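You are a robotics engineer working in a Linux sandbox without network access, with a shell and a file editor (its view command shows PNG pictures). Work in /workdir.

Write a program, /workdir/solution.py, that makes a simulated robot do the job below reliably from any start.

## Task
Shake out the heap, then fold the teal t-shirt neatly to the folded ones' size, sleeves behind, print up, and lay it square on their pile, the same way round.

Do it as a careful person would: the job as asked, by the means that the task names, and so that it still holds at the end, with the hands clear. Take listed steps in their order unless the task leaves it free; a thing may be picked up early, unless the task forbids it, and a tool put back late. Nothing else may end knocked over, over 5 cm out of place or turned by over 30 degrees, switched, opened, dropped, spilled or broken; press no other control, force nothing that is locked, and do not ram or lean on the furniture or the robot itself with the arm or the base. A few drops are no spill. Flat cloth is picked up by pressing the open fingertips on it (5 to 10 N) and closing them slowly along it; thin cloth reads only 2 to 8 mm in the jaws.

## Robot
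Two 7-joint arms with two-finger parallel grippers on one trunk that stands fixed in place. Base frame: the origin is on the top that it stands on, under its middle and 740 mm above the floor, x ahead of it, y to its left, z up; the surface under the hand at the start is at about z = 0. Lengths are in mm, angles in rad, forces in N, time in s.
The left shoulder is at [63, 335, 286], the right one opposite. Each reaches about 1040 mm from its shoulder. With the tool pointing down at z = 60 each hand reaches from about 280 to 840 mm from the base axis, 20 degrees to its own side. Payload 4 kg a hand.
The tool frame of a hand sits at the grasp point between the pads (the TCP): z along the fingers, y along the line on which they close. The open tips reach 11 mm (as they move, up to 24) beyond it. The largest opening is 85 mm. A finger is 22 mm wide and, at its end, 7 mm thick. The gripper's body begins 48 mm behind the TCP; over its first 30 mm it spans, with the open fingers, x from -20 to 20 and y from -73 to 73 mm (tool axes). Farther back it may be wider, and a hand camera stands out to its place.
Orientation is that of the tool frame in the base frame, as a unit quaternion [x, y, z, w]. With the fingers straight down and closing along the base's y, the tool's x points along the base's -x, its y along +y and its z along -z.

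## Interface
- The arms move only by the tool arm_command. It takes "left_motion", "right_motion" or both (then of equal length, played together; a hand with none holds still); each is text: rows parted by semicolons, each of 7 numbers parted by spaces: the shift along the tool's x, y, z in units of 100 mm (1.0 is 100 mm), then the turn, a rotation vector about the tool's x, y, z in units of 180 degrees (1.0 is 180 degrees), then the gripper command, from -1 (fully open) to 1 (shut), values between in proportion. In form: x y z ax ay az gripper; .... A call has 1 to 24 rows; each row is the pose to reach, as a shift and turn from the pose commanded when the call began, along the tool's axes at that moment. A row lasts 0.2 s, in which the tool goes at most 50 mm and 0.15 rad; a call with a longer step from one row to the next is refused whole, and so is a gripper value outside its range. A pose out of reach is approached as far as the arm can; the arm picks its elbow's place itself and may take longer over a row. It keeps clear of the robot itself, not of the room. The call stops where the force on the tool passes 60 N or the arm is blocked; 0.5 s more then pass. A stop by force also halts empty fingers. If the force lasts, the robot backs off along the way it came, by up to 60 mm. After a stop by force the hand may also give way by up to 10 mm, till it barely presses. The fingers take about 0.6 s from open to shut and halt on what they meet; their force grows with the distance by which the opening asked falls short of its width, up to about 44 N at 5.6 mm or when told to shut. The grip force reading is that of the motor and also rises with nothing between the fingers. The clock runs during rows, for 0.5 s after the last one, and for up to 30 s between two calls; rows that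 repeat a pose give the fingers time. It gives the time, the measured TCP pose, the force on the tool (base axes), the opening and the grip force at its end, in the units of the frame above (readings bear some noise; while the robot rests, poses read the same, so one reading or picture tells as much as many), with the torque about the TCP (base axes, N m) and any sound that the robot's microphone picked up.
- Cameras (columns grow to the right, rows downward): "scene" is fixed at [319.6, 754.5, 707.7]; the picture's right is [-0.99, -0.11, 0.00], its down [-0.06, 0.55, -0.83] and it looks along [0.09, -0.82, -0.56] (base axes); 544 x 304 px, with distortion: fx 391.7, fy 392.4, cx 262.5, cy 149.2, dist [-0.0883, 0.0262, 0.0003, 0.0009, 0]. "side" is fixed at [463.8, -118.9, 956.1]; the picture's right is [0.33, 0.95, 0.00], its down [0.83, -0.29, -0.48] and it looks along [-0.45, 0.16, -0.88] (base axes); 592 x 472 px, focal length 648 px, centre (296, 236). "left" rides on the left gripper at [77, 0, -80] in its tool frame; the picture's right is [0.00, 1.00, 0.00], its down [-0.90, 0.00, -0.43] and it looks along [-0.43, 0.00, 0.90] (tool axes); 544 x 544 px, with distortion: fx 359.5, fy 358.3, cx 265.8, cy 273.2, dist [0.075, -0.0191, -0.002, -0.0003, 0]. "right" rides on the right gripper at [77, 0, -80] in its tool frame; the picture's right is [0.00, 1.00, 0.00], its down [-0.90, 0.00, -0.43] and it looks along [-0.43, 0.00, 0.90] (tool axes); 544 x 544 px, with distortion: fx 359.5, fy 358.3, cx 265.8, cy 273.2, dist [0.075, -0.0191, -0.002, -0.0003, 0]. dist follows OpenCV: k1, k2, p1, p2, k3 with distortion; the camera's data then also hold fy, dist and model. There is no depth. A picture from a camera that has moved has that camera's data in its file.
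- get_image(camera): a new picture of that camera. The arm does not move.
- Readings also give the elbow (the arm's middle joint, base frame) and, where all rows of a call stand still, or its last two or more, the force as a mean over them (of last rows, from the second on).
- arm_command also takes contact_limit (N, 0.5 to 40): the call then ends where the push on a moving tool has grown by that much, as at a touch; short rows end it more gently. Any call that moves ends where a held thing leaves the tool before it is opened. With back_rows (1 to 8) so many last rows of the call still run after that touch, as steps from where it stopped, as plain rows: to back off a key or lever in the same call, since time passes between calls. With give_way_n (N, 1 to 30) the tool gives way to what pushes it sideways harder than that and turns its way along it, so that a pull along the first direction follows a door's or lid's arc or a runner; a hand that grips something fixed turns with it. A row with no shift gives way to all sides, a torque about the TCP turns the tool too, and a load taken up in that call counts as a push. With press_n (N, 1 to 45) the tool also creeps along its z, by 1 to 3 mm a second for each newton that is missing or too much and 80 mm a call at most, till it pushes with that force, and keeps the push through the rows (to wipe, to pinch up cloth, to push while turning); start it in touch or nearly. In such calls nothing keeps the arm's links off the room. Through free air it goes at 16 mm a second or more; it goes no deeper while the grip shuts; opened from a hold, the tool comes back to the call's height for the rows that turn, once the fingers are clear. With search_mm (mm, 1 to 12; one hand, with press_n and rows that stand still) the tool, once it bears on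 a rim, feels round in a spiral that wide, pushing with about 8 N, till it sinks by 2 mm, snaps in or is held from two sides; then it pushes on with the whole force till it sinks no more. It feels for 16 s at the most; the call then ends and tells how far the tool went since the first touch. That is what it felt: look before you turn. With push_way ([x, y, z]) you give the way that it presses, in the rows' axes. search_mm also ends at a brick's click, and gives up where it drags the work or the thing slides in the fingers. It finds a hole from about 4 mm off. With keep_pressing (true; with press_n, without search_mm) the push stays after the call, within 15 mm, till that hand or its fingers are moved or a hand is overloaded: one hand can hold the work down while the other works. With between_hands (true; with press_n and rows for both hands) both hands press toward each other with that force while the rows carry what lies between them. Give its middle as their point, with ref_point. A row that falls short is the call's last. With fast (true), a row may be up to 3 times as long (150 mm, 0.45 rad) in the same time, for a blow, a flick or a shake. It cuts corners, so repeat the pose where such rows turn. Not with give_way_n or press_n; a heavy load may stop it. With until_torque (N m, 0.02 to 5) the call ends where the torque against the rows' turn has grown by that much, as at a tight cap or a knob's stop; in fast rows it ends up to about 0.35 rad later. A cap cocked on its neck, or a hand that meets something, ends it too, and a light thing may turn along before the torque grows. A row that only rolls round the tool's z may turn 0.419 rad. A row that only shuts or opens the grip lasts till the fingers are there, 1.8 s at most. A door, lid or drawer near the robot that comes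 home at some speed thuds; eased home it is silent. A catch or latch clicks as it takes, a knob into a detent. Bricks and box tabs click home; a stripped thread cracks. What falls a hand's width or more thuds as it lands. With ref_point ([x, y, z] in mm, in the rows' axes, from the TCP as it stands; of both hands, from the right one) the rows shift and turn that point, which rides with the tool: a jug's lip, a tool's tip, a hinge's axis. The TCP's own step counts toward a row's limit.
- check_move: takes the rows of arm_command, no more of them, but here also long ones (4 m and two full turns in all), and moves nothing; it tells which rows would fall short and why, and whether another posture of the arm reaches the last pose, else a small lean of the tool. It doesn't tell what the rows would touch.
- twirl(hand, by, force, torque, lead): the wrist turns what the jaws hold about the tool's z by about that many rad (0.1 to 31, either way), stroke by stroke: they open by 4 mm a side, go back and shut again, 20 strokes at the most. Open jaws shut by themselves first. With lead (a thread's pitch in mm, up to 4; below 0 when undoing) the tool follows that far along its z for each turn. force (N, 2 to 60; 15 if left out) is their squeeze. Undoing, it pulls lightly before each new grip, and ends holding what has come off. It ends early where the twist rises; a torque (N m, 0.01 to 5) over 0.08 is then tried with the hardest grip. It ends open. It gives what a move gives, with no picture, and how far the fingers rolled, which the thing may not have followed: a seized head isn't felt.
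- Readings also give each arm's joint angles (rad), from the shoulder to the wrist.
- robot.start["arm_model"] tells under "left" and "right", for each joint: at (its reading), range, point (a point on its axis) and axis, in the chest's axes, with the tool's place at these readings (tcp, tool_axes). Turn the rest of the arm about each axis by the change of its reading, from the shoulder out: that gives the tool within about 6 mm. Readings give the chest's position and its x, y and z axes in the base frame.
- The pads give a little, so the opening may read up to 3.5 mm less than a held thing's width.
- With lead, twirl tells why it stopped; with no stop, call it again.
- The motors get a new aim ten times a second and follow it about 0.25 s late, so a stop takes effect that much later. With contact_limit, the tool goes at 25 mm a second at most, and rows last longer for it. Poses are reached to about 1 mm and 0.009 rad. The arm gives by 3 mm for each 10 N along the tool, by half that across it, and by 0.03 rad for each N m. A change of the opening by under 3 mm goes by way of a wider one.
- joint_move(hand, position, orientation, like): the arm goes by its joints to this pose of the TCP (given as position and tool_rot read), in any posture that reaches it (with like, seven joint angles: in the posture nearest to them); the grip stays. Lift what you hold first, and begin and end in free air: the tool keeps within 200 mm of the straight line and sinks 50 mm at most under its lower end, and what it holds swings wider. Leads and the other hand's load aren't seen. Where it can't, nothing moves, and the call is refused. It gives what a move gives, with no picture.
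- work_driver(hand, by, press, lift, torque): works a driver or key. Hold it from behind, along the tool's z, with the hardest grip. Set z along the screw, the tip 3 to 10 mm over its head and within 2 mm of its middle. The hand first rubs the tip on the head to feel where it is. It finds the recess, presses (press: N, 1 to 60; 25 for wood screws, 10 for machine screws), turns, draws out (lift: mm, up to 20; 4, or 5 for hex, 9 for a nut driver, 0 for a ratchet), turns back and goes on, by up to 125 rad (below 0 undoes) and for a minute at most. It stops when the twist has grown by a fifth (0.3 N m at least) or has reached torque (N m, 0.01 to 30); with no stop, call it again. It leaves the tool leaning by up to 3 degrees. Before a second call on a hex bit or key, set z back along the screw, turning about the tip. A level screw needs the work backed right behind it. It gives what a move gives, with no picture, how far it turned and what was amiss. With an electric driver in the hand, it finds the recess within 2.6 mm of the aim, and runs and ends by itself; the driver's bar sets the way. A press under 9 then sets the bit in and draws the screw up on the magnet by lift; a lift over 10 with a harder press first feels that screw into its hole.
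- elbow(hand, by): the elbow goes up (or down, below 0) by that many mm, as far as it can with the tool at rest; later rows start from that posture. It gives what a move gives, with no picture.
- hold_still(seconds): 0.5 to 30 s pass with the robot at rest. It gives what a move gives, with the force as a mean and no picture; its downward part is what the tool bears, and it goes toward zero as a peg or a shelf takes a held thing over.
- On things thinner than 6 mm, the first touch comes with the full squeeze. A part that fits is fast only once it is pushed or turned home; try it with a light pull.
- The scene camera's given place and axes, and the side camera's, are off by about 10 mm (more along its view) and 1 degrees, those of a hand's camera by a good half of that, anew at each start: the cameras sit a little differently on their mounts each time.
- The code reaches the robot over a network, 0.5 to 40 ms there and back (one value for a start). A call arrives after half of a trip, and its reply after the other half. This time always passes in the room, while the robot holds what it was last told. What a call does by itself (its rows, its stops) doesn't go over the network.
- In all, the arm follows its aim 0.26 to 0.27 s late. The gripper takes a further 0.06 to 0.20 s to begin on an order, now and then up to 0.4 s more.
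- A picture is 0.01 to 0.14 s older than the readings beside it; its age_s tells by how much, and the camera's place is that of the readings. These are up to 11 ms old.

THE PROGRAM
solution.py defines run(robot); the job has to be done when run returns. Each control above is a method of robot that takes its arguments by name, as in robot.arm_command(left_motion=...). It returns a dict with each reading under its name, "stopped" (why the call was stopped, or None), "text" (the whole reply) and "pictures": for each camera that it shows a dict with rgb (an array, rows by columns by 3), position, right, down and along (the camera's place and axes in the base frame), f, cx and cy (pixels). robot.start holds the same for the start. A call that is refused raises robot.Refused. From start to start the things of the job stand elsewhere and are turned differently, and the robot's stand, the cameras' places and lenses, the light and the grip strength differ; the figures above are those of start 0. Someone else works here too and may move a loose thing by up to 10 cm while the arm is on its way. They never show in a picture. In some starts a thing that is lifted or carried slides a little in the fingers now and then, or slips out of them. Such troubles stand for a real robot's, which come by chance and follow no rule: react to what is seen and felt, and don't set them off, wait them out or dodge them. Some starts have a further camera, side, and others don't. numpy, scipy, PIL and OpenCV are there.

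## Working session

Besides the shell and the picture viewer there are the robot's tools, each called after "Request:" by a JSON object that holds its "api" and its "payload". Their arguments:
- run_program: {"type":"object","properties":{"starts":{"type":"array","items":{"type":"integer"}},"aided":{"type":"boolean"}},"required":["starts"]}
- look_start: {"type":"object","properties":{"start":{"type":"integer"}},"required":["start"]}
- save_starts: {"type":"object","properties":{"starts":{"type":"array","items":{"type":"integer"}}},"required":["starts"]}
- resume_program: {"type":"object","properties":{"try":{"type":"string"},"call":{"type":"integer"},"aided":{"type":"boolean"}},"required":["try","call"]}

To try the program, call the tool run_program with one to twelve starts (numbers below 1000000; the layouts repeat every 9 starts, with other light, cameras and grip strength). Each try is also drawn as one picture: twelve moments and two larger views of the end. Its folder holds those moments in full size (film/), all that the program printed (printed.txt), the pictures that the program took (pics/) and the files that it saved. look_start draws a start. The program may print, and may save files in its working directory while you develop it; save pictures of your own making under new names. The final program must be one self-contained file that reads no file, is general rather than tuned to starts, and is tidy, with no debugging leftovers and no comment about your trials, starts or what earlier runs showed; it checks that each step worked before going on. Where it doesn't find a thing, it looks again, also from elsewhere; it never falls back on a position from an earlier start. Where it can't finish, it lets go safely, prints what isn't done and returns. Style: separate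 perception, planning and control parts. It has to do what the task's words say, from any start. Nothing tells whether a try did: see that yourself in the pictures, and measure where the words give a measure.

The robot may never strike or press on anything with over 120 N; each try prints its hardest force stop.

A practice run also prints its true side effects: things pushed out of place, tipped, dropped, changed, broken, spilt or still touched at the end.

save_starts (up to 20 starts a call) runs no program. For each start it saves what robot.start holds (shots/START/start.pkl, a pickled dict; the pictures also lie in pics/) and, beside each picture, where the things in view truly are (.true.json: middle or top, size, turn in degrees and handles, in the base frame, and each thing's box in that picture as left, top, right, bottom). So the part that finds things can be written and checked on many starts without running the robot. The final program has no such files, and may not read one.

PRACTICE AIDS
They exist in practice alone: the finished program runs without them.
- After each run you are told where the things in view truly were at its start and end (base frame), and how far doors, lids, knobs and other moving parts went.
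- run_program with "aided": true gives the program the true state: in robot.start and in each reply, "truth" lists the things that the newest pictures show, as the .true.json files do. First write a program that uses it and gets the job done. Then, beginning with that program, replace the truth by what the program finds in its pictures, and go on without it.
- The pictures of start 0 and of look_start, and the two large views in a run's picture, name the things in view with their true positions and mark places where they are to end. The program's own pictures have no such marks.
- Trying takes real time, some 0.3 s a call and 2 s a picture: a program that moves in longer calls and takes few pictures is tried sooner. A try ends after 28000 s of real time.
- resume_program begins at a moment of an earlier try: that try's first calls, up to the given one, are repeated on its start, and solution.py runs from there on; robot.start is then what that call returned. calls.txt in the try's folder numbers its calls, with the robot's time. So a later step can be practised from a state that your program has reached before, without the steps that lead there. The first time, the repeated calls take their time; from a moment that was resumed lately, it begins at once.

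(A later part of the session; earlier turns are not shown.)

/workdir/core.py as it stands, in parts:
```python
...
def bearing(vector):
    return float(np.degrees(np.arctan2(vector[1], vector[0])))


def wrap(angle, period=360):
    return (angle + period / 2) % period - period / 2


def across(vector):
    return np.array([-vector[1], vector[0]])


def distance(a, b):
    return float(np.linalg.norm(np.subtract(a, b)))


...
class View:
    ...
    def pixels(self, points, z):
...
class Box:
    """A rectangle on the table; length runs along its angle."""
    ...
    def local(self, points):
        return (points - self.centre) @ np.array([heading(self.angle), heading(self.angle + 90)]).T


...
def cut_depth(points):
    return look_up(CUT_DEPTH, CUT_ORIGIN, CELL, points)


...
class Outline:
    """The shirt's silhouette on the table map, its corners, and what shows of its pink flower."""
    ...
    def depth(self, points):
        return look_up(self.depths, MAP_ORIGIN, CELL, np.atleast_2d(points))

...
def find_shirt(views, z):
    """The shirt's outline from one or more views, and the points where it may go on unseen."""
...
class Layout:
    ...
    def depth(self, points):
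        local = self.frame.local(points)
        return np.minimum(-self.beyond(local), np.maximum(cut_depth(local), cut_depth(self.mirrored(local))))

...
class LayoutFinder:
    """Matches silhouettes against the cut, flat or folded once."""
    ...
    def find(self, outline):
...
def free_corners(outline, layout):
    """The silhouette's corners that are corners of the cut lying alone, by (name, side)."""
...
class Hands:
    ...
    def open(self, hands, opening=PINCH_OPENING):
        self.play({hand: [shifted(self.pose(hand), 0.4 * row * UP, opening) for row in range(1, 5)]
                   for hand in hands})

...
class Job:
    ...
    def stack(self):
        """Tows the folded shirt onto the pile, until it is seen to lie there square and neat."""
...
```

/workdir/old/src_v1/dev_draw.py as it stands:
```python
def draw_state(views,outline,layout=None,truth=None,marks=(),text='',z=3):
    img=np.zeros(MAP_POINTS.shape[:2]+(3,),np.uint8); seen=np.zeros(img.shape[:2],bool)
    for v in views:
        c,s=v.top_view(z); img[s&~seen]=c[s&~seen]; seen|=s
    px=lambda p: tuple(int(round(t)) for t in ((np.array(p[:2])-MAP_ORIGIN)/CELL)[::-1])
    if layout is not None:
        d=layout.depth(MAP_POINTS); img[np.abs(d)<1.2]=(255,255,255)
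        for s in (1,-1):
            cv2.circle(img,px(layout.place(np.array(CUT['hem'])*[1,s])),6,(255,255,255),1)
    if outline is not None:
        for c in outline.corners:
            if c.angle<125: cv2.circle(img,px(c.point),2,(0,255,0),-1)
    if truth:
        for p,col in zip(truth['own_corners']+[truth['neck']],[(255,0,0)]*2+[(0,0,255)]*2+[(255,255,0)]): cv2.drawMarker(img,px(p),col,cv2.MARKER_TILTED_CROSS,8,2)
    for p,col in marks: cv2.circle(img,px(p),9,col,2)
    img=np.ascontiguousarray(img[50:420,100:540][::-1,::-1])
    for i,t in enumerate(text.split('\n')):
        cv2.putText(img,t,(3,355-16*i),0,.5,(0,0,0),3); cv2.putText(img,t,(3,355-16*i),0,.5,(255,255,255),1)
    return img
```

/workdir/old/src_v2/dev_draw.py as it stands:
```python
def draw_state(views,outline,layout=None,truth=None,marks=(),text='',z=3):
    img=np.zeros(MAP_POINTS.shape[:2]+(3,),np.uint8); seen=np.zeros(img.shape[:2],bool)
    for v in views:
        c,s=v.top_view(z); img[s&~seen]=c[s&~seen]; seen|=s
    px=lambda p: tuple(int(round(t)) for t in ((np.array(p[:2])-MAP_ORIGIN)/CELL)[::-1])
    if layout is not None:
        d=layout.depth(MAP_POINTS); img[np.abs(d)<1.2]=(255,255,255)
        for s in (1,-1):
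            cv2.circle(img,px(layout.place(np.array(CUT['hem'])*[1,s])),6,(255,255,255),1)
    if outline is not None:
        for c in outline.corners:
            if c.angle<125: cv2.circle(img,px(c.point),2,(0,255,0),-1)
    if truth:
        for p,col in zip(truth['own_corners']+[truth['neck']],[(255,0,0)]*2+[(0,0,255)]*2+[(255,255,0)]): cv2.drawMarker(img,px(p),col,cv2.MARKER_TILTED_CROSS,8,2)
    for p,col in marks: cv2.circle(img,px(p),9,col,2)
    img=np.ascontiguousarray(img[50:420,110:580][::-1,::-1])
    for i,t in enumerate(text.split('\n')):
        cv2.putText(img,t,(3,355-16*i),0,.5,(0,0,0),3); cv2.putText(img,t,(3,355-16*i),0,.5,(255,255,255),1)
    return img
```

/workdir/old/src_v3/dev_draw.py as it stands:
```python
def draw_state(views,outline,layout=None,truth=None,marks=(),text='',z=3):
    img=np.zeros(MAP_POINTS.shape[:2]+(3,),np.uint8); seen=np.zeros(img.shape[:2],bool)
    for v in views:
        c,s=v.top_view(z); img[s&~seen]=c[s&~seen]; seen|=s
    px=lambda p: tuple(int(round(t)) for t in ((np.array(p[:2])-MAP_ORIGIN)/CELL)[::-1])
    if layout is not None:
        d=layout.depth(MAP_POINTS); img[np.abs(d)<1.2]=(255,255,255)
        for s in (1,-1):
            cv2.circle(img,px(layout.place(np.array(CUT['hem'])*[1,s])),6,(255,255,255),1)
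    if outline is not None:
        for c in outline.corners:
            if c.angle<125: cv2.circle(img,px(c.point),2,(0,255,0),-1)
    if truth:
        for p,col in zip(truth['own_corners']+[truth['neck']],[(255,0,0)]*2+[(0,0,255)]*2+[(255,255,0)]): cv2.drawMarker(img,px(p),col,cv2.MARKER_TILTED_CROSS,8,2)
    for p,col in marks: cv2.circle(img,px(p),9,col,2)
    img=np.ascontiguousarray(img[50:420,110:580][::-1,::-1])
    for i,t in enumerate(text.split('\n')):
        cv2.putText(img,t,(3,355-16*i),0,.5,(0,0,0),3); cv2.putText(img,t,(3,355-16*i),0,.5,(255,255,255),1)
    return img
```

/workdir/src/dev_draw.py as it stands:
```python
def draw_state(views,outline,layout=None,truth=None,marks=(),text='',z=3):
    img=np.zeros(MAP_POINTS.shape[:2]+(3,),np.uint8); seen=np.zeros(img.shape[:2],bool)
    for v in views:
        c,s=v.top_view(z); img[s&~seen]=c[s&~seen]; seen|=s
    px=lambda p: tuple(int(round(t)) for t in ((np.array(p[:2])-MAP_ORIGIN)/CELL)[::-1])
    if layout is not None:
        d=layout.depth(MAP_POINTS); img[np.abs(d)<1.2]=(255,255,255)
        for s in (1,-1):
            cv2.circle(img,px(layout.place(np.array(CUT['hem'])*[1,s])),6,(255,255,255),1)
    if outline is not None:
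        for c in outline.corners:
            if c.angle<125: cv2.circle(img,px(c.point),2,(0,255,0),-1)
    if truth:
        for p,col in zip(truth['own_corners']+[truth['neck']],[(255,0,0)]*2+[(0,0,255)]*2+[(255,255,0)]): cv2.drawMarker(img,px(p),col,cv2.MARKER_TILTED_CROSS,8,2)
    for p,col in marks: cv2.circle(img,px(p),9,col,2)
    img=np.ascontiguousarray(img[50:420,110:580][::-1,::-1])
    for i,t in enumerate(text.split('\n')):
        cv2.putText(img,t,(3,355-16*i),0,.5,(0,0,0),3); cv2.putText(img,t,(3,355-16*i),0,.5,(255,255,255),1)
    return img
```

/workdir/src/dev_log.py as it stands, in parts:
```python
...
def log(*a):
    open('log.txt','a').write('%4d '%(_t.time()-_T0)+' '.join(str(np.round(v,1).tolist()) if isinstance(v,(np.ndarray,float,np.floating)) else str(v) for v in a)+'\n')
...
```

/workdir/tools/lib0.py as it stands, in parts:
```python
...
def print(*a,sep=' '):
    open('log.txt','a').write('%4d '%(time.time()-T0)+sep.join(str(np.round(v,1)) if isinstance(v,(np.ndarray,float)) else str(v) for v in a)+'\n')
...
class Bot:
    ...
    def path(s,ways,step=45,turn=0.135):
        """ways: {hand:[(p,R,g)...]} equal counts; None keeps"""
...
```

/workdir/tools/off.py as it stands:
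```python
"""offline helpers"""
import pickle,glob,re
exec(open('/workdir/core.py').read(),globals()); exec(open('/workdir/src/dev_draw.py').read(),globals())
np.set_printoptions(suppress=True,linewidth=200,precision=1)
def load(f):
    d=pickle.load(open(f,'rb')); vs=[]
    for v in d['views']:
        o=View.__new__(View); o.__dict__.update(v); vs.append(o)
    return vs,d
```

View /workdir/view/b.png

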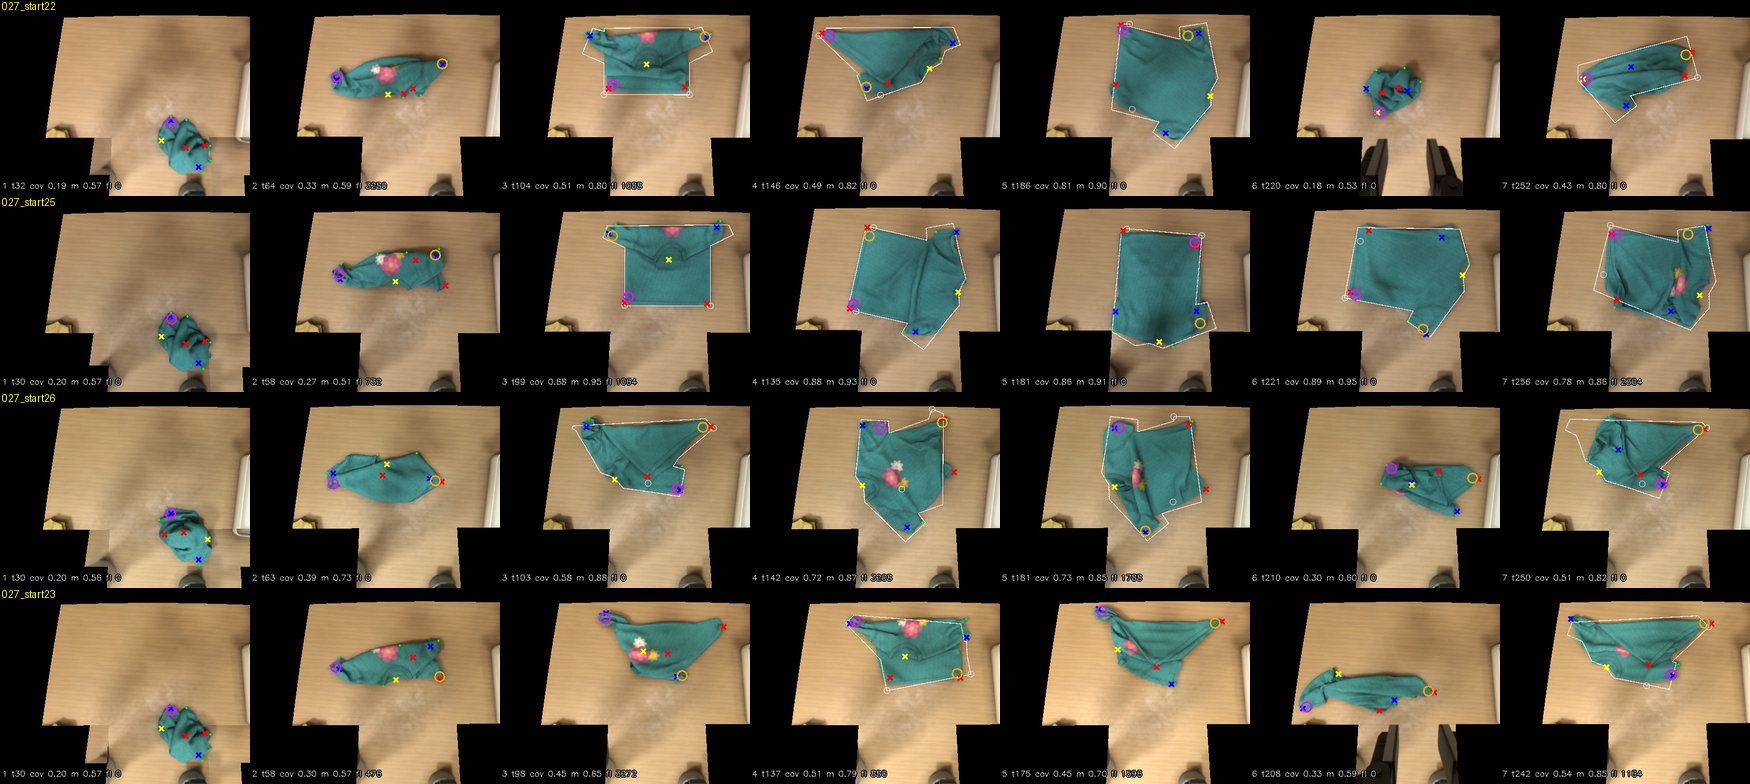

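View /workdir/view/a.png

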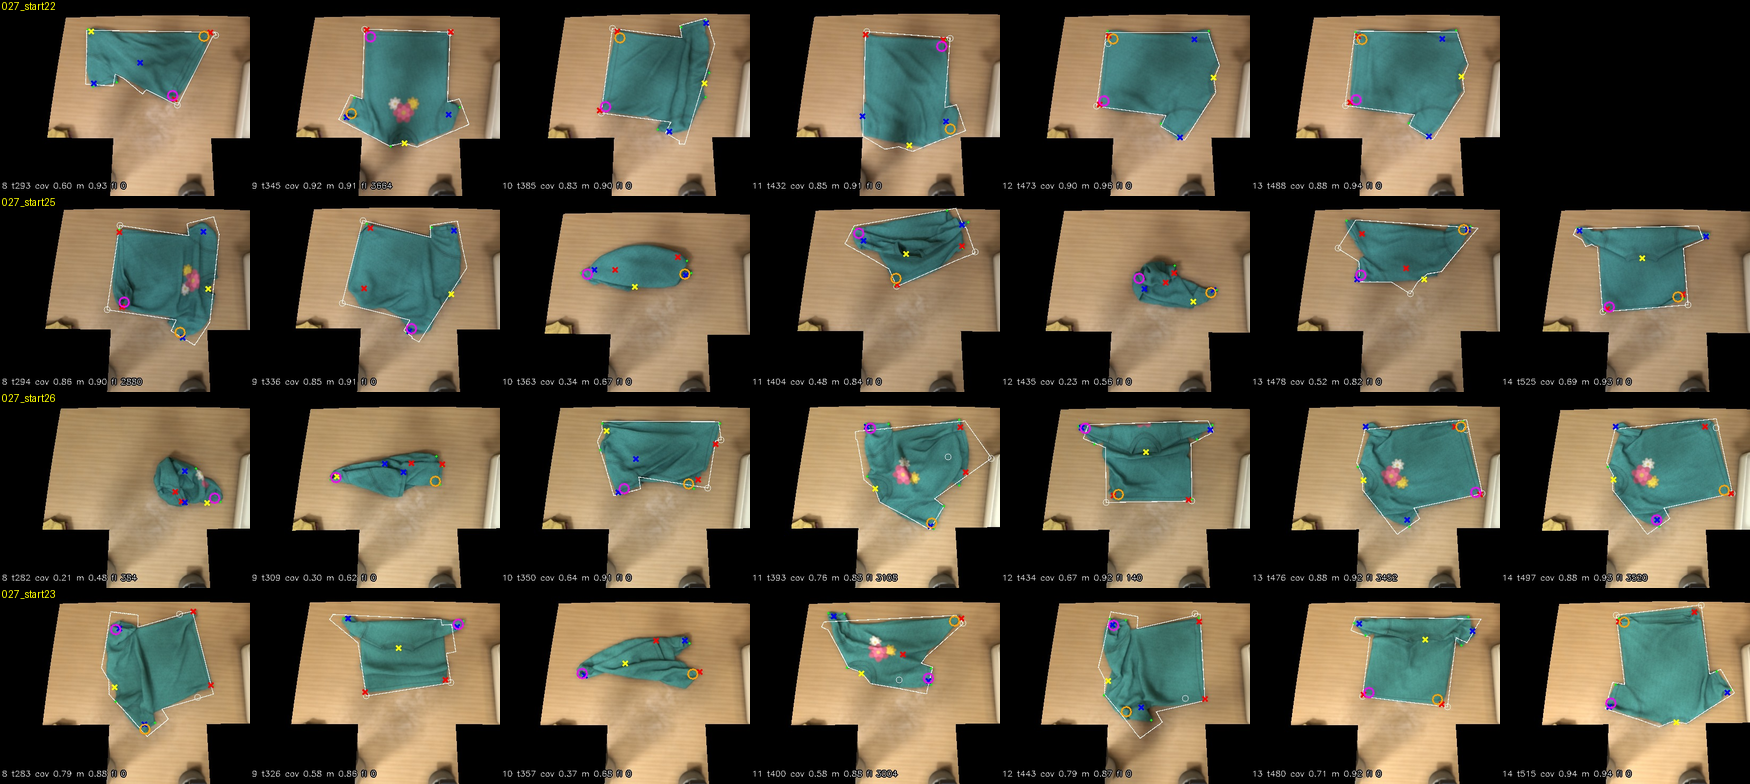

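```bash
cd /workdir && cat > tools/zoom.py <<'E'
"""zoom(file, centre, size_mm, z, px): ortho crop (x up, y left) of a saved look"""
exec(open('/workdir/tools/off.py').read(),globals())
def zoom(f,centre,size=(300,260),z=15,scale=1.0,marks=(),text=''):
    vs,d=load(f); v=vs[0]
    h,w=int(size[0]*scale),int(size[1]*scale)
    g=np.stack(np.meshgrid(centre[0]+size[0]/2-np.arange(h)/scale,centre[1]+size[1]/2-np.arange(w)/scale,indexing='ij'),-1)
    img=cv2.remap(v.rgb,v.pixels(g,z).astype(np.float32),None,cv2.INTER_CUBIC)
    img=np.clip(img.astype(np.float32)*150/np.percentile(img[...,1],80),0,255).astype(np.uint8)
    px=lambda p:(int((centre[1]+size[1]/2-p[1])*scale),int((centre[0]+size[0]/2-p[0])*scale))
    for p,c in marks: cv2.drawMarker(img,px(p),c,cv2.MARKER_CROSS,8,1)
    for i,t in enumerate(text.split('\n')): cv2.putText(img,t,(2,12+13*i),0,.4,(255,255,255),1)
    return img
def grid(rows,out='/workdir/view/a.png'):
    W=max(sum(i.shape[1] for i in r) for r in rows)
    cv2.imwrite(out,np.vstack([np.pad(np.hstack(r),((0,0),(0,W-sum(i.shape[1] for i in r)),(0,0))) for r in rows])[...,::-1])
E
cat > /tmp/h1.py <<'E'
exec(open('/workdir/tools/zoom.py').read())
top=[];bot=[]
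for r in sorted(glob.glob('/workdir/runs/027_*')):
    L=open(r+'/log.txt').read().split('\n'); n=0
    for i,l in enumerate(L):
        m=re.search(r'LOOK (\d+)',l)
        if m: n=int(m.group(1))
        if 'neat True' in l and 'flower None' in l:
            rest=L[i+1:i+14]
            p=[x for x in rest if 'pinch' in x and "'l'" in x]; o=[x for x in rest if 'open' in x]
            nn=[x for x in rest if 'neat' in x]
            if not p or not nn: continue
            print(r[-2:],n,L[i-1][5:],p[0][5:],o[0][5:],nn[0][5:],sep='\n   ')
            pts=[eval(x) for x in re.findall(r"\[[^\]]*\]",p[0])]; ends=[eval(x) for x in re.findall(r"\[[^\]]*\]",o[0])]
            c=np.mean(pts,0)[:2]
            top.append(zoom(r+'/s%02d.pkl'%n,c+(90,0),(270,230),8,1,[(q,(255,0,0)) for q in pts],r[-2:]))
            bot.append(zoom(r+'/s%02d.pkl'%(n+1),c+(310,0),(290,230),20,1,[(q,(255,0,0)) for q in ends]))
grid([top,bot])
E
python3 /tmp/h1.py
```

```text
18
   11
     box [404.2, 118.5] 181.2 427.5 172.0
    pinch 9s ('l', [212, 174, 29, -269, 0, -18], 5.9, 8.6) ('r', [228, 44, 30, -269, 0, -26], 6.6, 7.0)
     open ('l', [582, 196, 46, -269, 12, 15], 2.5) ('r', [557, 54, 45, -269, -18, 0], 2.9)
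     neat True fill 0.97 stray 4 flower [12.5, 16.8] off [156.6, -509.6] -20.2
19
   9
     box [409.5, 114.5] 178.7 424.7 170.0
    pinch 8s ('l', [240, 181, 30, -91, -1, -18], 4.7, 6.9) ('r', [227, 51, 30, -271, -1, -18], 5.1, 6.6)
     open ('l', [542, 180, 43, -91, 13, 0], 2.1) ('r', [547, 45, 45, -271, 12, 0], 2.6)
     neat False fill 0.99 stray 8 flower [31.5, 14.1] off [165.3, -468.1] -12.1
20
   9
     box [413.7, 95.7] 185.2 428.9 166.9
    pinch 9s ('l', [217, 140, 29, -265, 1, -10], 2.2, 7.1) ('r', [243, 12, 29, -265, 1, -18], 7.2, 5.6)
     open ('l', [549, 178, 44, -265, 11, 16], 2.2) ('r', [542, 43, 42, -265, 0, 0], 4.3)
     neat True fill 0.95 stray 2 flower [29.2, 12.2] off [37.0, -519.9] -23.1
21
   7
     box [408.1, 118.7] 180.4 426.9 172.0
    pinch 9s ('l', [220, 177, 29, -269, 0, -18], 2.1, 7.2) ('r', [222, 46, 30, -270, 0, -26], 6.8, 7.4)
     open ('l', [582, 191, 46, -269, 12, 15], 2.1) ('r', [568, 52, 46, -270, -17, 0], 2.5)
     neat True fill 0.96 stray 4 flower [13.7, -0.9] off [195.7, -522.1] -17.4
24
   13
     box [408.3, 126.7] 179.7 418.0 170.0
    pinch 5s ('l', [230, 189, 30, -270, 0, -18], 3.7, 6.6) ('r', [234, 58, 29, -270, 0, -26], 3.5, 6.9)
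     open ('l', [549, 196, 44, -271, 12, 15], 3.7) ('r', [544, 61, 45, -270, 12, 0], 2.8)
     neat True fill 0.92 stray 1 flower [11.3, 4.7] off [189.9, -477.2] -12.7
27
   7
     box [409.7, 124.1] 180.3 422.0 171.0
    pinch 11s ('l', [237, 184, 30, -270, -1, -18], 5.5, 7.3) ('r', [241, 54, 30, -270, 0, -26], 2.9, 7.2)
     open ('l', [537, 196, 42, -270, 12, 15], 3.7) ('r', [532, 58, 41, -270, 0, 0], 2.9)
     neat True fill 0.95 stray 2 flower [22.0, -0.1] off [122.2, -484.2] -19.3
28
   14
     box [411.9, 121.1] 176.5 433.7 170.4
    pinch 8s ('l', [238, 194, 30, -93, -1, -18], 6.0, 6.4) ('r', [222, 65, 29, -274, -1, -18], 6.2, 8.0)
     open ('l', [545, 179, 49, -93, 12, -1], 2.4) ('r', [543, 50, 45, -273, 12, -1], 3.3)
     neat True fill 0.96 stray 2 flower [13.3, -1.1] off [166.9, -458.2] -16.7
29
   7
     box [425.9, 105.0] 179.5 430.8 171.0
    pinch 8s ('l', [238, 170, 29, -271, -1, -10], 1.9, 6.6) ('r', [232, 36, 29, -271, -1, -26], 3.9, 7.6)
     open ('l', [593, 169, 43, -270, 0, 0], 1.9) ('r', [597, 32, 40, -270, 0, -15], 3.9)
     neat True fill 0.95 stray 2 flower [28.2, -10.2] off [82.5, -530.3] -24.9
```

View /workdir/view/a.png

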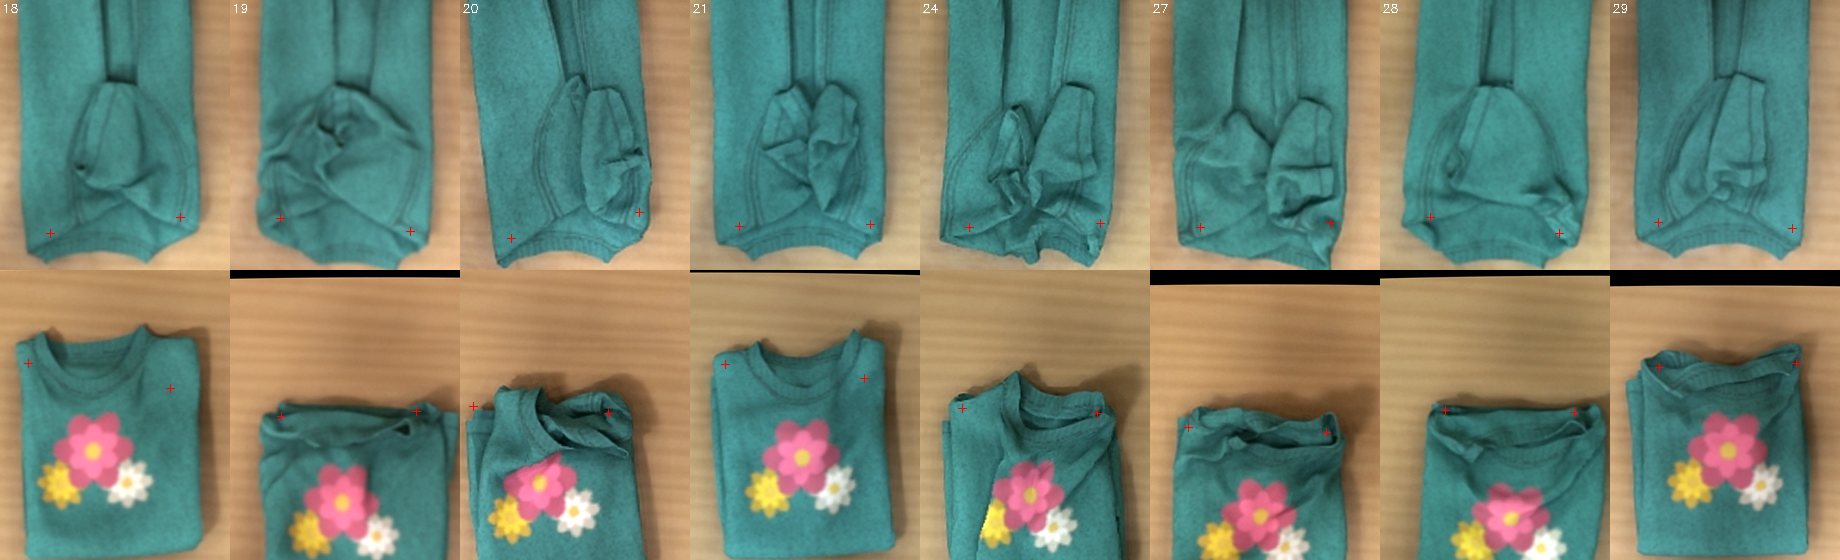

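```bash
cd /workdir && grep -h -B2 -A1 "left the tool\|slipped" runs/027_*/log.txt | cut -c1-260 | grep -v "^--" | head -70; grep -H PILE runs/027_*/log.txt | sort -u -t: -k1,1 | cut -c1-120; sed -n 20,40p runs/027_start18/calls.txt | cut -c1-220
```

```text
 259 LOOK 2 t56 cov 0.38 m 0.73 fl 0 v 1 top 36.0
 396  pinch 8s ('l', [396, 400, 28, -89, -1, 0], 6.5, 6.2) ('r', [398, 26, 27, -88, 0, 0], 3.0, 6.7)
 538   play ['contact_limit'] stopped in row 6 (left hand): the held thing left the tool; the commanded pose is now the measured one | stopped in row 6 (left hand): the held thing left the tool; the commanded pose is now the measured one
 556 TROUBLE the cloth slipped out of the jaws
 641   open ('l', [362, 347, 477, -89, 0, 0], 0.2) ('r', [409, 119, 90, -88, 0, 0], 2.9)
 675 LOOK 3 t84 cov 0.30 m 0.61 fl 0 v 1 top 62.0
 847  pinch 9s ('l', [384, 175, 32, -100, 0, 0], 7.0, 6.1) ('r', [323, -130, 27, -100, 0, -1], 6.0, 6.7)
 918   play ['contact_limit'] stopped in row 7 (left hand): the held thing left the tool; the commanded pose is now the measured one | stopped in row 7 (left hand): the held thing left the tool; the commanded pose is now the measured one
 926 TROUBLE the cloth slipped out of the jaws
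 955   open ('l', [361, 330, 477, -89, 0, 0], 0.0) ('r', [412, 121, 89, -89, 0, 0], 3.4)
3411 LOOK 14 t449 cov 0.33 m 0.64 fl 0 v 1 top 55.0
3610  pinch 9s ('l', [429, 401, 28, -254, 0, 0], 5.1, 7.1) ('r', [523, 50, 28, -253, 0, 0], 3.8, 7.3)
3714 TROUBLE the cloth slipped out of the jaws
3759   open ('l', [407, 119, 90, -268, 0, 0], 3.5) ('r', [362, -117, 478, -268, 0, 0], 0.0)
2505    profile [0, 39, 71, 72, 73, 74, 74, 72, 71, 72, 71, 0, 0, 0, 0, 0] [0, 75, 96, 97, 96, 96, 97, 98, 98, 101, 97, 0, 0, 0, 0, 0]
2583  pinch 5s ('l', [379, 153, 32, -134, 0, 0], 1.6, 6.1)
2621   play [] stopped in row 13 (left hand): the held thing left the tool; the commanded pose is now the measured one | stopped in row 13 (left hand): the held thing left the tool; the commanded pose is now the measured one
2621 TROUBLE stopped in row 13 (left hand): the held thing left the tool; the commanded pose is now the measured one
2621   open ('l', [401, 110, 403, -179, -21, 0], 0.0) ('r', [440, -160, 241, -180, 0, 0], 30.5)
1327 LOOK 5 t186 cov 0.81 m 0.90 fl 0 v 1 top 29.0
1468  pinch 8s ('l', [627, 258, 28, -94, 0, 0], 4.9, 7.4) ('r', [606, 13, 26, -95, 0, 0], 5.1, 6.4)
1551 TROUBLE the cloth slipped out of the jaws
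1589   open ('l', [393, 165, 89, -90, 0, 0], 4.6) ('r', [362, -27, 478, -90, 0, 0], 0.0)
2940 LOOK 11 t404 cov 0.48 m 0.84 fl 0 v 1 top 52.0
3143  pinch 8s ('l', [603, 308, 27, -144, 0, 0], 7.4, 6.1) ('r', [435, 170, 26, -144, -1, 0], 3.3, 6.6)
3292   play ['contact_limit'] stopped in row 6 (left hand): the held thing left the tool; the commanded pose is now the measured one | stopped in row 6 (left hand): the held thing left the tool; the commanded pose is now the measured one
3325 TROUBLE the cloth slipped out of the jaws
3376   open ('l', [362, 273, 478, -93, 0, 0], 0.0) ('r', [410, 120, 90, -94, 0, 0], 2.9)
1368 LOOK 5 t181 cov 0.73 m 0.85 fl 1788 v 1 top 39.0
1537  pinch 9s ('l', [605, 274, 28, -167, 0, 0], 7.1, 4.7) ('r', [215, 173, 27, -167, 0, 0], 4.4, 5.9)
1626   play ['contact_limit'] stopped in row 4 (left hand): the held thing left the tool; the commanded pose is now the measured one | stopped in row 4 (left hand): the held thing left the tool; the commanded pose is now the measured one
1632 TROUBLE the cloth slipped out of the jaws
1668   open ('l', [356, 350, 474, -91, 0, 0], 0.2) ('r', [411, 122, 91, -91, 0, 0], 4.4)
2062 LOOK 7 t250 cov 0.51 m 0.82 fl 0 v 1 top 57.0
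2188  pinch 9s ('l', [393, 115, 28, -212, -1, 0], 7.3, 7.0) ('r', [598, -25, 27, -212, 0, 0], 3.3, 6.4)
2249   play ['contact_limit'] stopped in row 5 (left hand): the held thing left the tool; the commanded pose is now the measured one | stopped in row 5 (left hand): the held thing left the tool; the commanded pose is now the measured one
2255 TROUBLE the cloth slipped out of the jaws
2286   open ('l', [362, 278, 478, -267, 0, 0], 0.0) ('r', [396, 74, 89, -267, 0, 0], 3.3)
 259 LOOK 2 t67 cov 0.41 m 0.73 fl 84 v 1 top 43.0
 363  pinch 8s ('l', [449, 400, 27, -99, -1, 0], 6.1, 7.3) ('r', [390, -9, 26, -99, 0, 0], 3.4, 6.6)
 443   play ['contact_limit'] stopped in row 5 (left hand): the held thing left the tool; the commanded pose is now the measured one | stopped in row 5 (left hand): the held thing left the tool; the commanded pose is now the measured one
 453 TROUBLE the cloth slipped out of the jaws
 495   open ('l', [362, 359, 478, -91, 0, 0], 0.0) ('r', [407, 120, 89, -91, 0, 0], 3.3)
runs/027_start18/log.txt:  40 PILE [170.6, 532.0] 21.1 216.9 175.8 31.6 [3.0, 2.9, 5.1, -0.1, 0.5, 0.2]
runs/027_start19/log.txt:  40 PILE [202.5, 530.7] 11.4 216.8 175.4 33.0 [-2.3, 1.6, -0.0, -0.2, 0.2, -0.3]
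runs/027_start20/log.txt:  35 PILE [182.8, 534.6] 28.7 214.3 174.7 33.3 [0.5, -1.0, -1.8, 0.2, 0.1, 0.1]
runs/027_start21/log.txt:  37 PILE [124.8, 531.3] 22.0 216.0 175.4 34.4 [-1.2, 6.7, 3.8, -0.2, -0.2, 0.2]
runs/027_start22/log.txt:  35 PILE [140.2, 521.3] 17.5 215.1 174.7 33.1 [2.9, 2.4, 0.7, -0.3, 0.5, 0.0]
runs/027_start23/log.txt:  36 PILE [113.9, 512.3] 14.9 216.0 175.9 31.3 [-3.5, 1.4, 1.6, -0.2, -0.4, -0.1]
runs/027_start24/log.txt:  40 PILE [152.7, 529.9] 16.6 215.1 174.4 34.0 [1.0, -3.1, -7.7, 0.4, -0.0, 0.0]
runs/027_start25/log.txt:  36 PILE [155.9, 521.1] 9.2 217.4 176.5 32.8 [2.3, 0.8, 4.3, 0.0, 0.1, 0.2]
runs/027_start26/log.txt:  34 PILE [148.7, 539.9] 11.8 216.7 176.6 32.8 [-1.2, 1.4, 2.5, -0.4, -0.4, -0.2]
runs/027_start27/log.txt:  39 PILE [170.8, 535.7] 20.8 215.6 174.9 34.9 [-1.1, 0.6, 5.4, -0.1, 0.1, -0.0]
runs/027_start28/log.txt:  44 PILE [200.8, 528.9] 11.0 216.9 174.4 36.6 [4.5, 1.4, 6.9, -0.5, 0.4, -0.1]
runs/027_start29/log.txt:  41 PILE [179.8, 534.1] 28.8 216.4 176.9 37.1 [0.6, 1.4, 5.7, -0.3, 0.1, -0.0]
20 43.4 s arm_command
21 47.4 s arm_command
22 52.0 s arm_command
23 53.5 s arm_command
24 54.4 s arm_command
25 56.4 s arm_command
26 56.4 s get_image
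27 59.8 s arm_command
28 62.4 s arm_command
29 70.5 s arm_command
30 73.3 s arm_command
31 75.7 s arm_command
32 76.5 s arm_command
33 79.4 s arm_command
34 81.6 s arm_command
35 82.5 s arm_command
36 84.5 s arm_command
37 84.5 s get_image
38 88.2 s arm_command
39 90.5 s arm_command
40 99.1 s arm_command
```

```bash
cd /workdir && cat > tools/data.py <<'E'
"""builds /workdir/data.pkl: masks + truth of all shake-out looks"""
exec(open('/workdir/tools/off.py').read(),globals())
import os
old=pickle.load(open('/workdir/data.pkl','rb')) if os.path.exists('/workdir/data.pkl') else {}
for f in sorted(glob.glob('/workdir/runs/0*/s[0-9][0-9].pkl')):
    key=f.split('runs/')[1][:-4]
    if key in old or key[:3] in ('010','012','013','014','015','016','017','018','019','020','021','022','023','024','025','026'): continue
    vs,d=load(f)
    if d.get('z',3)!=3 or not d.get('truth'): continue
    keep={}
    O=Outline.__init__
    def spy(s,m,p): keep['m']=np.packbits(m); keep['p']=np.packbits(p); O(s,m,p)
    Outline.__init__=spy
    o,_=find_shirt(vs,3); Outline.__init__=O
    if o is None: continue
    old[key]=dict(keep,truth=d['truth'],last_ends=d.get('last_ends',[]))
pickle.dump(old,open('/workdir/data.pkl','wb')); print(len(old))
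E
python3 tools/data.py; cat > tools/ds.py <<'E'
exec(open('/workdir/tools/off.py').read(),globals())
DS=pickle.load(open('/workdir/data.pkl','rb'))
def outline_of(k):
    u=lambda b:np.unpackbits(b)[:420*600].reshape(420,600)>0
    return Outline(u(DS[k]['m']),u(DS[k]['p']))
def hems(k): return np.array(DS[k]['truth']['own_corners'])[:2,:2]
def hem_error(k,pts):
    h=hems(k); return min(max(distance(pts[0],h[0]),distance(pts[1],h[1])),max(distance(pts[0],h[1]),distance(pts[1],h[0])))
def show(keys,marks={},cols=9,w=210,out='/workdir/view/a.png'):
    ims=[]
    for k in keys:
        vs,d=load('/workdir/runs/'+k+'.pkl'); m,t=marks.get(k,([],''))
        im=draw_state(vs,outline_of(k),None,d['truth'],m,'')[10:320,40:430]
        im=cv2.resize(im,(w,w*310//390),interpolation=cv2.INTER_AREA)
        cv2.putText(im,k.replace('_start',':').replace('/s','#')+' '+t,(2,im.shape[0]-4),0,.38,(255,255,255),1); ims.append(im)
    ims+=[ims[0]*0]*(-len(ims)%cols)
    cv2.imwrite(out,np.vstack([np.hstack(ims[i:i+cols]) for i in range(0,len(ims),cols)])[...,::-1])
E
cat > /tmp/d1.py <<'E'
exec(open('/workdir/tools/ds.py').read())
F=LayoutFinder(); res={}
for k in DS:
    o=outline_of(k); L=F.find(o); c=free_corners(o,L)
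    best=min([hem_error(k,[a.point,b.point]) for a,b in itertools.combinations(o.corners,2) if distance(a.point,b.point)>190]+[999])
    got=hem_error(k,[c['hem',1].point,c['hem',-1].point]) if ('hem',1) in c and ('hem',-1) in c and max(c['hem',1].angle,c['hem',-1].angle)<125 else None
    res[k]=(o.cover,best,got,dict(centre=L.frame.centre,angle=L.frame.angle,normal=L.normal,offset=L.offset,match=L.match))
pickle.dump(res,open('/tmp/d1.pkl','wb'))
n=len(res); av=[k for k,v in res.items() if v[1]<60]
print(n,'available',len(av),'found',sum(res[k][2] is not None and res[k][2]<60 for k in av),'false',sum(v[2] is not None and v[2]>=60 for v in res.values()))
miss=[k for k in av if res[k][2] is None or res[k][2]>=60]
show(miss,{k:([],'%.0f'%res[k][1]) for k in miss})
E
time python3 /tmp/d1.py
```

```text
215
215 available 97 found 66 false 2
real	0m38.667s
user	0m38.247s
sys	0m0.513s
```

View /workdir/view/a.png

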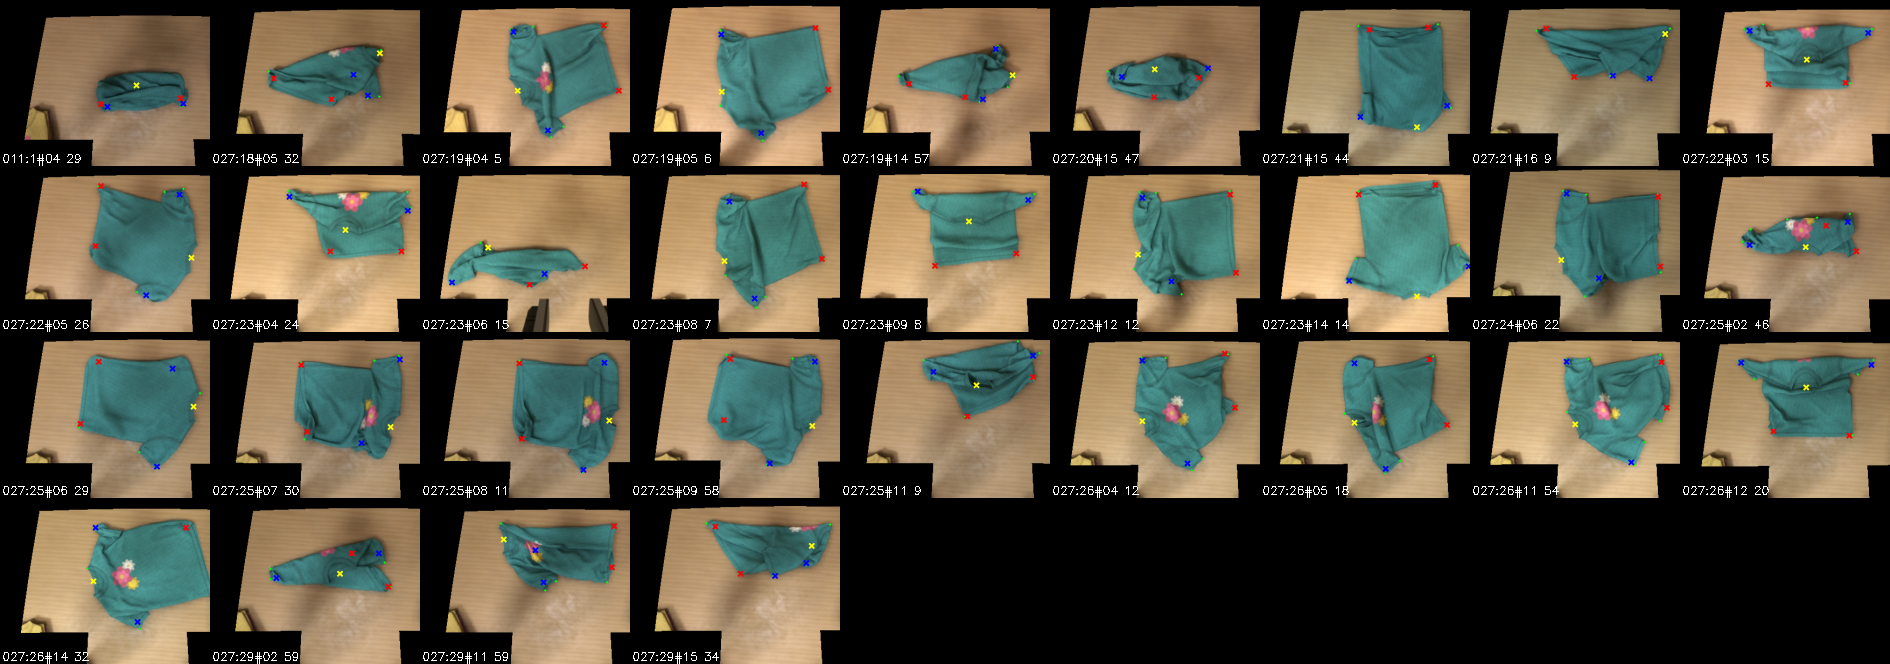

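```bash
cd /workdir && cat > /tmp/d2.py <<'E'
exec(open('/workdir/tools/ds.py').read())
res=pickle.load(open('/tmp/d1.pkl','rb'))
import collections
T=collections.defaultdict(list)
for r in sorted(glob.glob('/workdir/runs/027_*')):
    L=open(r+'/log.txt').read().split('LOOK ')[1:]
    for blk in L:
        n=int(blk.split()[0]); k=r.split('/')[-1]+'/s%02d'%n; k2=r.split('/')[-1]+'/s%02d'%(n+1)
        if k not in DS or k2 not in DS or 'TROUBLE' in blk or 'FLAT' in blk: continue
        p=[l for l in blk.split('\n') if ' pinch ' in l]
        if not p: continue
        pts=[np.array(eval(x))[:2] for x in re.findall(r"\[[^\]]*\]",p[0])]
        t=DS[k]['truth']; keys=np.array(t['own_corners']+[t['neck']])[:,:2]; names=['H0','H1','S0','S1','N']
        got=[]
        for q in pts:
            d=np.linalg.norm(keys-q,axis=1); got.append(names[d.argmin()] if d.min()<75 else '?')
        if len(got)==1: ty='toss'
        else:
            a,b=sorted(got)
            ty='hem' if (a,b)==('H0','H1') else 'sleeves' if (a,b)==('S0','S1') else (('same' if a[1]==b[1] else 'other') if a[0]=='H' and b[0]=='S' else a[0]+b[0])
        s=re.search(r'stretch (\d+) -> (\d+)',blk)
        T[ty].append((k2[9:],int(s.group(2)) if s else 0,round(res[k2][0],2),int(res[k2][1])))
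for ty,v in T.items():
    print(ty,len(v),'hem next %.2f'%np.mean([x[3]<45 for x in v])); print('   ',*['%s:%d/%.2f/%d'%x for x in sorted(v,key=lambda x:x[1])])
E
python3 /tmp/d2.py
```

```text
toss 23 hem next 0.04
    18/s02:0/0.38/221 18/s05:0/0.41/31 19/s02:0/0.37/129 19/s12:0/0.27/118 19/s14:0/0.33/56 20/s02:0/0.39/89 20/s13:0/0.38/85 20/s15:0/0.30/46 21/s02:0/0.33/84 21/s13:0/0.36/226 22/s02:0/0.33/162 22/s07:0/0.43/240 23/s02:0/0.30/67 23/s10:0/0.37/322 24/s02:0/0.43/108 25/s02:0/0.27/45 25/s10:0/0.34/93 26/s02:0/0.39/79 26/s09:0/0.30/129 27/s02:0/0.40/92 28/s02:0/0.41/101 29/s02:0/0.37/59 29/s10:0/0.30/185
HN 10 hem next 0.50
    28/s04:401/0.43/229 29/s11:415/0.54/58 28/s11:419/0.72/6 19/s16:425/0.41/312 26/s10:426/0.64/79 21/s14:430/0.71/37 18/s06:436/0.63/28 22/s08:446/0.60/8 29/s12:470/0.56/66 21/s16:474/0.46/9
hem 19 hem next 0.89
    24/s11:240/0.85/41 24/s10:250/0.87/57 20/s07:271/0.92/4 18/s07:283/0.89/6 21/s15:284/0.77/43 23/s14:286/0.94/13 29/s13:286/0.72/61 28/s07:287/0.93/12 24/s08:288/0.93/9 29/s05:288/0.96/8 22/s09:290/0.92/4 28/s12:290/0.94/3 18/s09:294/0.93/12 24/s05:296/0.89/15 19/s07:298/0.93/9 25/s05:299/0.86/36 27/s05:302/0.88/21 21/s05:303/0.94/13 22/s11:305/0.85/8
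other 25 hem next 0.88
    26/s05:269/0.73/18 24/s07:287/0.82/9 20/s04:297/0.71/92 22/s05:315/0.81/26 23/s08:318/0.79/7 23/s12:320/0.79/12 19/s05:322/0.85/6 25/s09:325/0.85/58 28/s06:325/0.83/6 24/s04:327/0.76/8 27/s04:327/0.75/16 26/s04:328/0.72/12 21/s04:332/0.76/11 29/s04:334/0.81/7 22/s10:338/0.83/4 25/s06:340/0.89/29 22/s12:341/0.90/17 24/s06:343/0.80/21 25/s04:345/0.88/6 19/s04:349/0.76/4 26/s11:351/0.76/54 18/s08:352/0.91/4 25/s07:353/0.78/29 26/s13:354/0.88/35 20/s06:360/0.82/8
same 13 hem next 0.00
    20/s03:429/0.54/95 19/s03:436/0.51/117 23/s03:458/0.45/114 29/s14:471/0.43/109 24/s03:472/0.56/114 27/s03:478/0.54/118 21/s03:481/0.55/84 23/s11:497/0.58/116 23/s05:501/0.45/99 22/s04:513/0.49/98 28/s05:521/0.57/93 23/s07:527/0.54/112 29/s03:527/0.51/108
sleeves 13 hem next 0.85
    23/s13:396/0.71/2 20/s16:402/0.60/7 25/s11:410/0.48/8 25/s03:416/0.68/4 23/s04:426/0.51/23 26/s03:438/0.58/103 22/s03:459/0.51/14 23/s09:459/0.58/7 19/s06:480/0.62/9 20/s05:480/0.61/12 26/s12:484/0.67/19 25/s14:489/0.69/19 25/s13:491/0.52/75
?H 3 hem next 0.67
    25/s08:292/0.86/10 26/s07:364/0.51/92 29/s15:478/0.43/34
```

```bash
cd /workdir && cat > /tmp/d3.py <<'E'
exec(open('/workdir/tools/ds.py').read())
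rows=[]
for k in DS:
    o=outline_of(k)
    for a,b in itertools.combinations(o.corners,2):
        w=distance(a.point,b.point)
        if not 200<w<370: continue
        mid=(a.point+b.point)/2; n=across(b.point-a.point)/w
        if (o.centre-mid)@n<0: n=-n
        fr=Box(mid,bearing(n),0,w); al,as_=fr.local(o.points).T
        s=np.linspace(0.1,0.9,17)[:,None]
        edge=np.abs(o.depth(a.point+s*(b.point-a.point)))
        sd=[np.abs(o.depth(c.point+np.arange(20,141,10)[:,None]*n)).mean() for c in (a,b)]
        ext=al.max()
        wide=np.ptp(as_[al>0.5*ext]) if ext>20 else 0
        fl=fr.local(o.flower) if o.flower is not None else None
        cen=fr.local(o.centre)
        sleeve=[ (sg*as_[al>170]).max(initial=0) for sg in (1,-1)]
        out=np.mean(cut_depth(fr.local(o.points))<-25)
        f=dict(angle=abs(a.angle-90)+abs(b.angle-90),amax=max(a.angle,b.angle),edge=edge.mean(),smin=min(sd),smax=max(sd),w=abs(w-318),ext=min(ext,330),over=max(ext-450,0),wide=wide,behind=-al.min(),
               cen=abs(cen[1]),out=100*out,slmin=min(sleeve),flo=0 if fl is None else max(abs(fl[1])-40,0)+max(150-fl[0],0),cover=100*o.cover)
        rows.append((k,hem_error(k,[a.point,b.point]),f,a.point,b.point))
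pickle.dump(rows,open('/tmp/d3.pkl','wb')); print(len(rows))
E
python3 /tmp/d3.py; cat > /tmp/d4.py <<'E'
import pickle,numpy as np,sys
from scipy import optimize
rows=pickle.load(open('/tmp/d3.pkl','rb'))
def fit(names,verbose=False):
    X=np.array([[r[2][n] for n in names] for r in rows]); e=np.array([r[1] for r in rows]); y=e<50; use=(e<50)|(e>80)
    mu,sd=X.mean(0),X.std(0); Z=np.c_[(X-mu)/sd,np.ones(len(X))]
    def loss(w):
        z=Z[use]@w; p=1/(1+np.exp(-z)); return np.sum(np.logaddexp(0,z)-y[use]*z)+0.1*w[:-1]@w[:-1], Z[use].T@(p-y[use])+0.2*np.r_[w[:-1],0]
    r=optimize.minimize(loss,np.zeros(Z.shape[1]),jac=True); w=r.x
    if verbose:
        print({n:round(v,4) for n,v in zip(names,w[:-1]/sd)},w[-1]-(w[:-1]*mu/sd).sum())
        z=Z@w; best={}
        for r_,s in zip(rows,z):
            if r_[0] not in best or s>best[r_[0]][0]: best[r_[0]]=(s,r_[1])
        for th in (1,0,-1,-2): print(th,'true',sum(s>th and e<60 for s,e in best.values()),'false',sum(s>th and e>=60 for s,e in best.values()))
    return r.fun
allnames=list(rows[0][2]); ch=[]
for _ in range(8):
    n=min((n for n in allnames if n not in ch),key=lambda n:fit(ch+[n])); ch.append(n); print(n,round(fit(ch),1))
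    if len(ch) in (4,6,8): fit(ch,True)
E
python3 /tmp/d4.py
```

```text
1662
smax 218.8
edge 167.0
flo 149.2
wide 143.4
{'smax': np.float64(-0.1111), 'edge': np.float64(-0.1314), 'flo': np.float64(-0.0415), 'wide': np.float64(0.0073)} 0.09989589662306386
1 true 54 false 1
0 true 71 false 4
-1 true 77 false 13
-2 true 78 false 28
cen 133.3
out 118.7
{'smax': np.float64(-0.1496), 'edge': np.float64(-0.0988), 'flo': np.float64(-0.0393), 'wide': np.float64(0.0198), 'cen': np.float64(0.0893), 'out': np.float64(-0.2558)} -5.074563068063757
1 true 62 false 3
0 true 75 false 4
-1 true 82 false 10
-2 true 84 false 18
over 115.7
ext 114.4
{'smax': np.float64(-0.1501), 'edge': np.float64(-0.0864), 'flo': np.float64(-0.0373), 'wide': np.float64(0.0212), 'cen': np.float64(0.099), 'out': np.float64(-0.3168), 'over': np.float64(-0.6407), 'ext': np.float64(-0.0052)} -4.0964628368863565
1 true 62 false 4
0 true 78 false 6
-1 true 82 false 9
-2 true 86 false 22
```

```bash
cd /workdir && cat > /tmp/d3.py <<'E'
exec(open('/workdir/tools/ds.py').read())
rows=[]
for k in DS:
    o=outline_of(k); N=len(o.edge)
    idx=[int(np.argmin(np.linalg.norm(o.edge-c.point,axis=1))) for c in o.corners]
    for (a,i),(b,j) in itertools.permutations(zip(o.corners,idx),2):
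        w=distance(a.point,b.point); run=((j-i)%N)*2
        if not (220<w<360 and run<1.35*w): continue
        mid=(a.point+b.point)/2; n=across(b.point-a.point)/w
        if (o.centre-mid)@n<0: n=-n
        legs_=[o.edge[(i-np.arange(76))%N],o.edge[(j+np.arange(76))%N]]
        dirs=[(l[-1]-l[0])/np.linalg.norm(l[-1]-l[0]) for l in legs_]
        bend=[np.abs((l-l[0])@across(d)).max() for l,d in zip(legs_,dirs)]
        ang=[wrap(bearing(d)-bearing(n)) for d in dirs]
        fr=Box(mid,bearing(n),0,w); al,as_=fr.local(o.points).T
        s=np.linspace(0.1,0.9,17)[:,None]
        edge=np.abs(o.depth(a.point+s*(b.point-a.point)))
        sd=[np.abs(o.depth(c.point+np.arange(20,141,10)[:,None]*n)).mean() for c in (a,b)]
        sd2=[np.abs(o.depth(c.point+np.arange(20,201,10)[:,None]*n)).mean() for c in (a,b)]
        ext=al.max()
        wide=np.ptp(as_)
        fl=fr.local(o.flower) if o.flower is not None else None
        cen=fr.local(o.centre)
        sleeve=[ (sg*as_[al>170]).max(initial=0)-w/2 for sg in (1,-1)]
        dep=cut_depth(fr.local(o.points))
        f=dict(angle=abs(a.angle-90)+abs(b.angle-90),amax=max(a.angle,b.angle),amin=min(a.angle,b.angle),edge=edge.mean(),emax=edge.max(),smin=min(sd),smax=max(sd),ssum=sum(sd),s2=sum(sd2),w=abs(w-318),ext=min(ext,330),over=max(ext-450,0),wide=wide,behind=-al.min(),
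               cen=abs(cen[1]),cenal=cen[0],out=100*np.mean(dep<-25),outmax=-dep.min(),slmin=min(sleeve),slmax=max(sleeve),flo=0 if fl is None else max(abs(fl[1])-40,0)+max(150-fl[0],0),cover=100*o.cover,
               bend=sum(bend),bmax=max(bend),par=abs(ang[0]-ang[1]),skew=abs(ang[0]+ang[1])/2,tilt=max(map(abs,ang)),run=run/w*100,
               low=np.abs(as_[al<140]).max(initial=0)-w/2)
        rows.append((k,hem_error(k,[a.point,b.point]),f,a.point,b.point))
pickle.dump(rows,open('/tmp/d3.pkl','wb')); print(len(rows),len({r[0] for r in rows if r[1]<60}))
E
python3 /tmp/d3.py; sed -i 's/round(v,4)/float(round(v,4))/' /tmp/d4.py; python3 /tmp/d4.py
```

```text
895 90
ssum 143.7
run 108.5
low 97.6
flo 90.8
{'ssum': -0.0269, 'run': -0.2611, 'low': -0.0367, 'flo': -0.0433} 30.29039298840914
1 true 68 false 3
0 true 76 false 4
-1 true 78 false 13
-2 true 80 false 20
emax 85.4
edge 77.2
{'ssum': -0.0267, 'run': -0.1086, 'low': -0.0338, 'flo': -0.0423, 'emax': -0.2494, 'edge': 0.2779} 15.217288537509953
1 true 74 false 4
0 true 78 false 8
-1 true 78 false 14
-2 true 82 false 18
wide 70.7
cen 66.3
{'ssum': -0.0383, 'run': -0.0443, 'low': -0.0554, 'flo': -0.0372, 'emax': -0.2605, 'edge': 0.3019, 'wide': 0.0208, 'cen': 0.0487} 0.12584262318105477
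1 true 76 false 2
0 true 79 false 5
-1 true 83 false 9
-2 true 84 false 19
```

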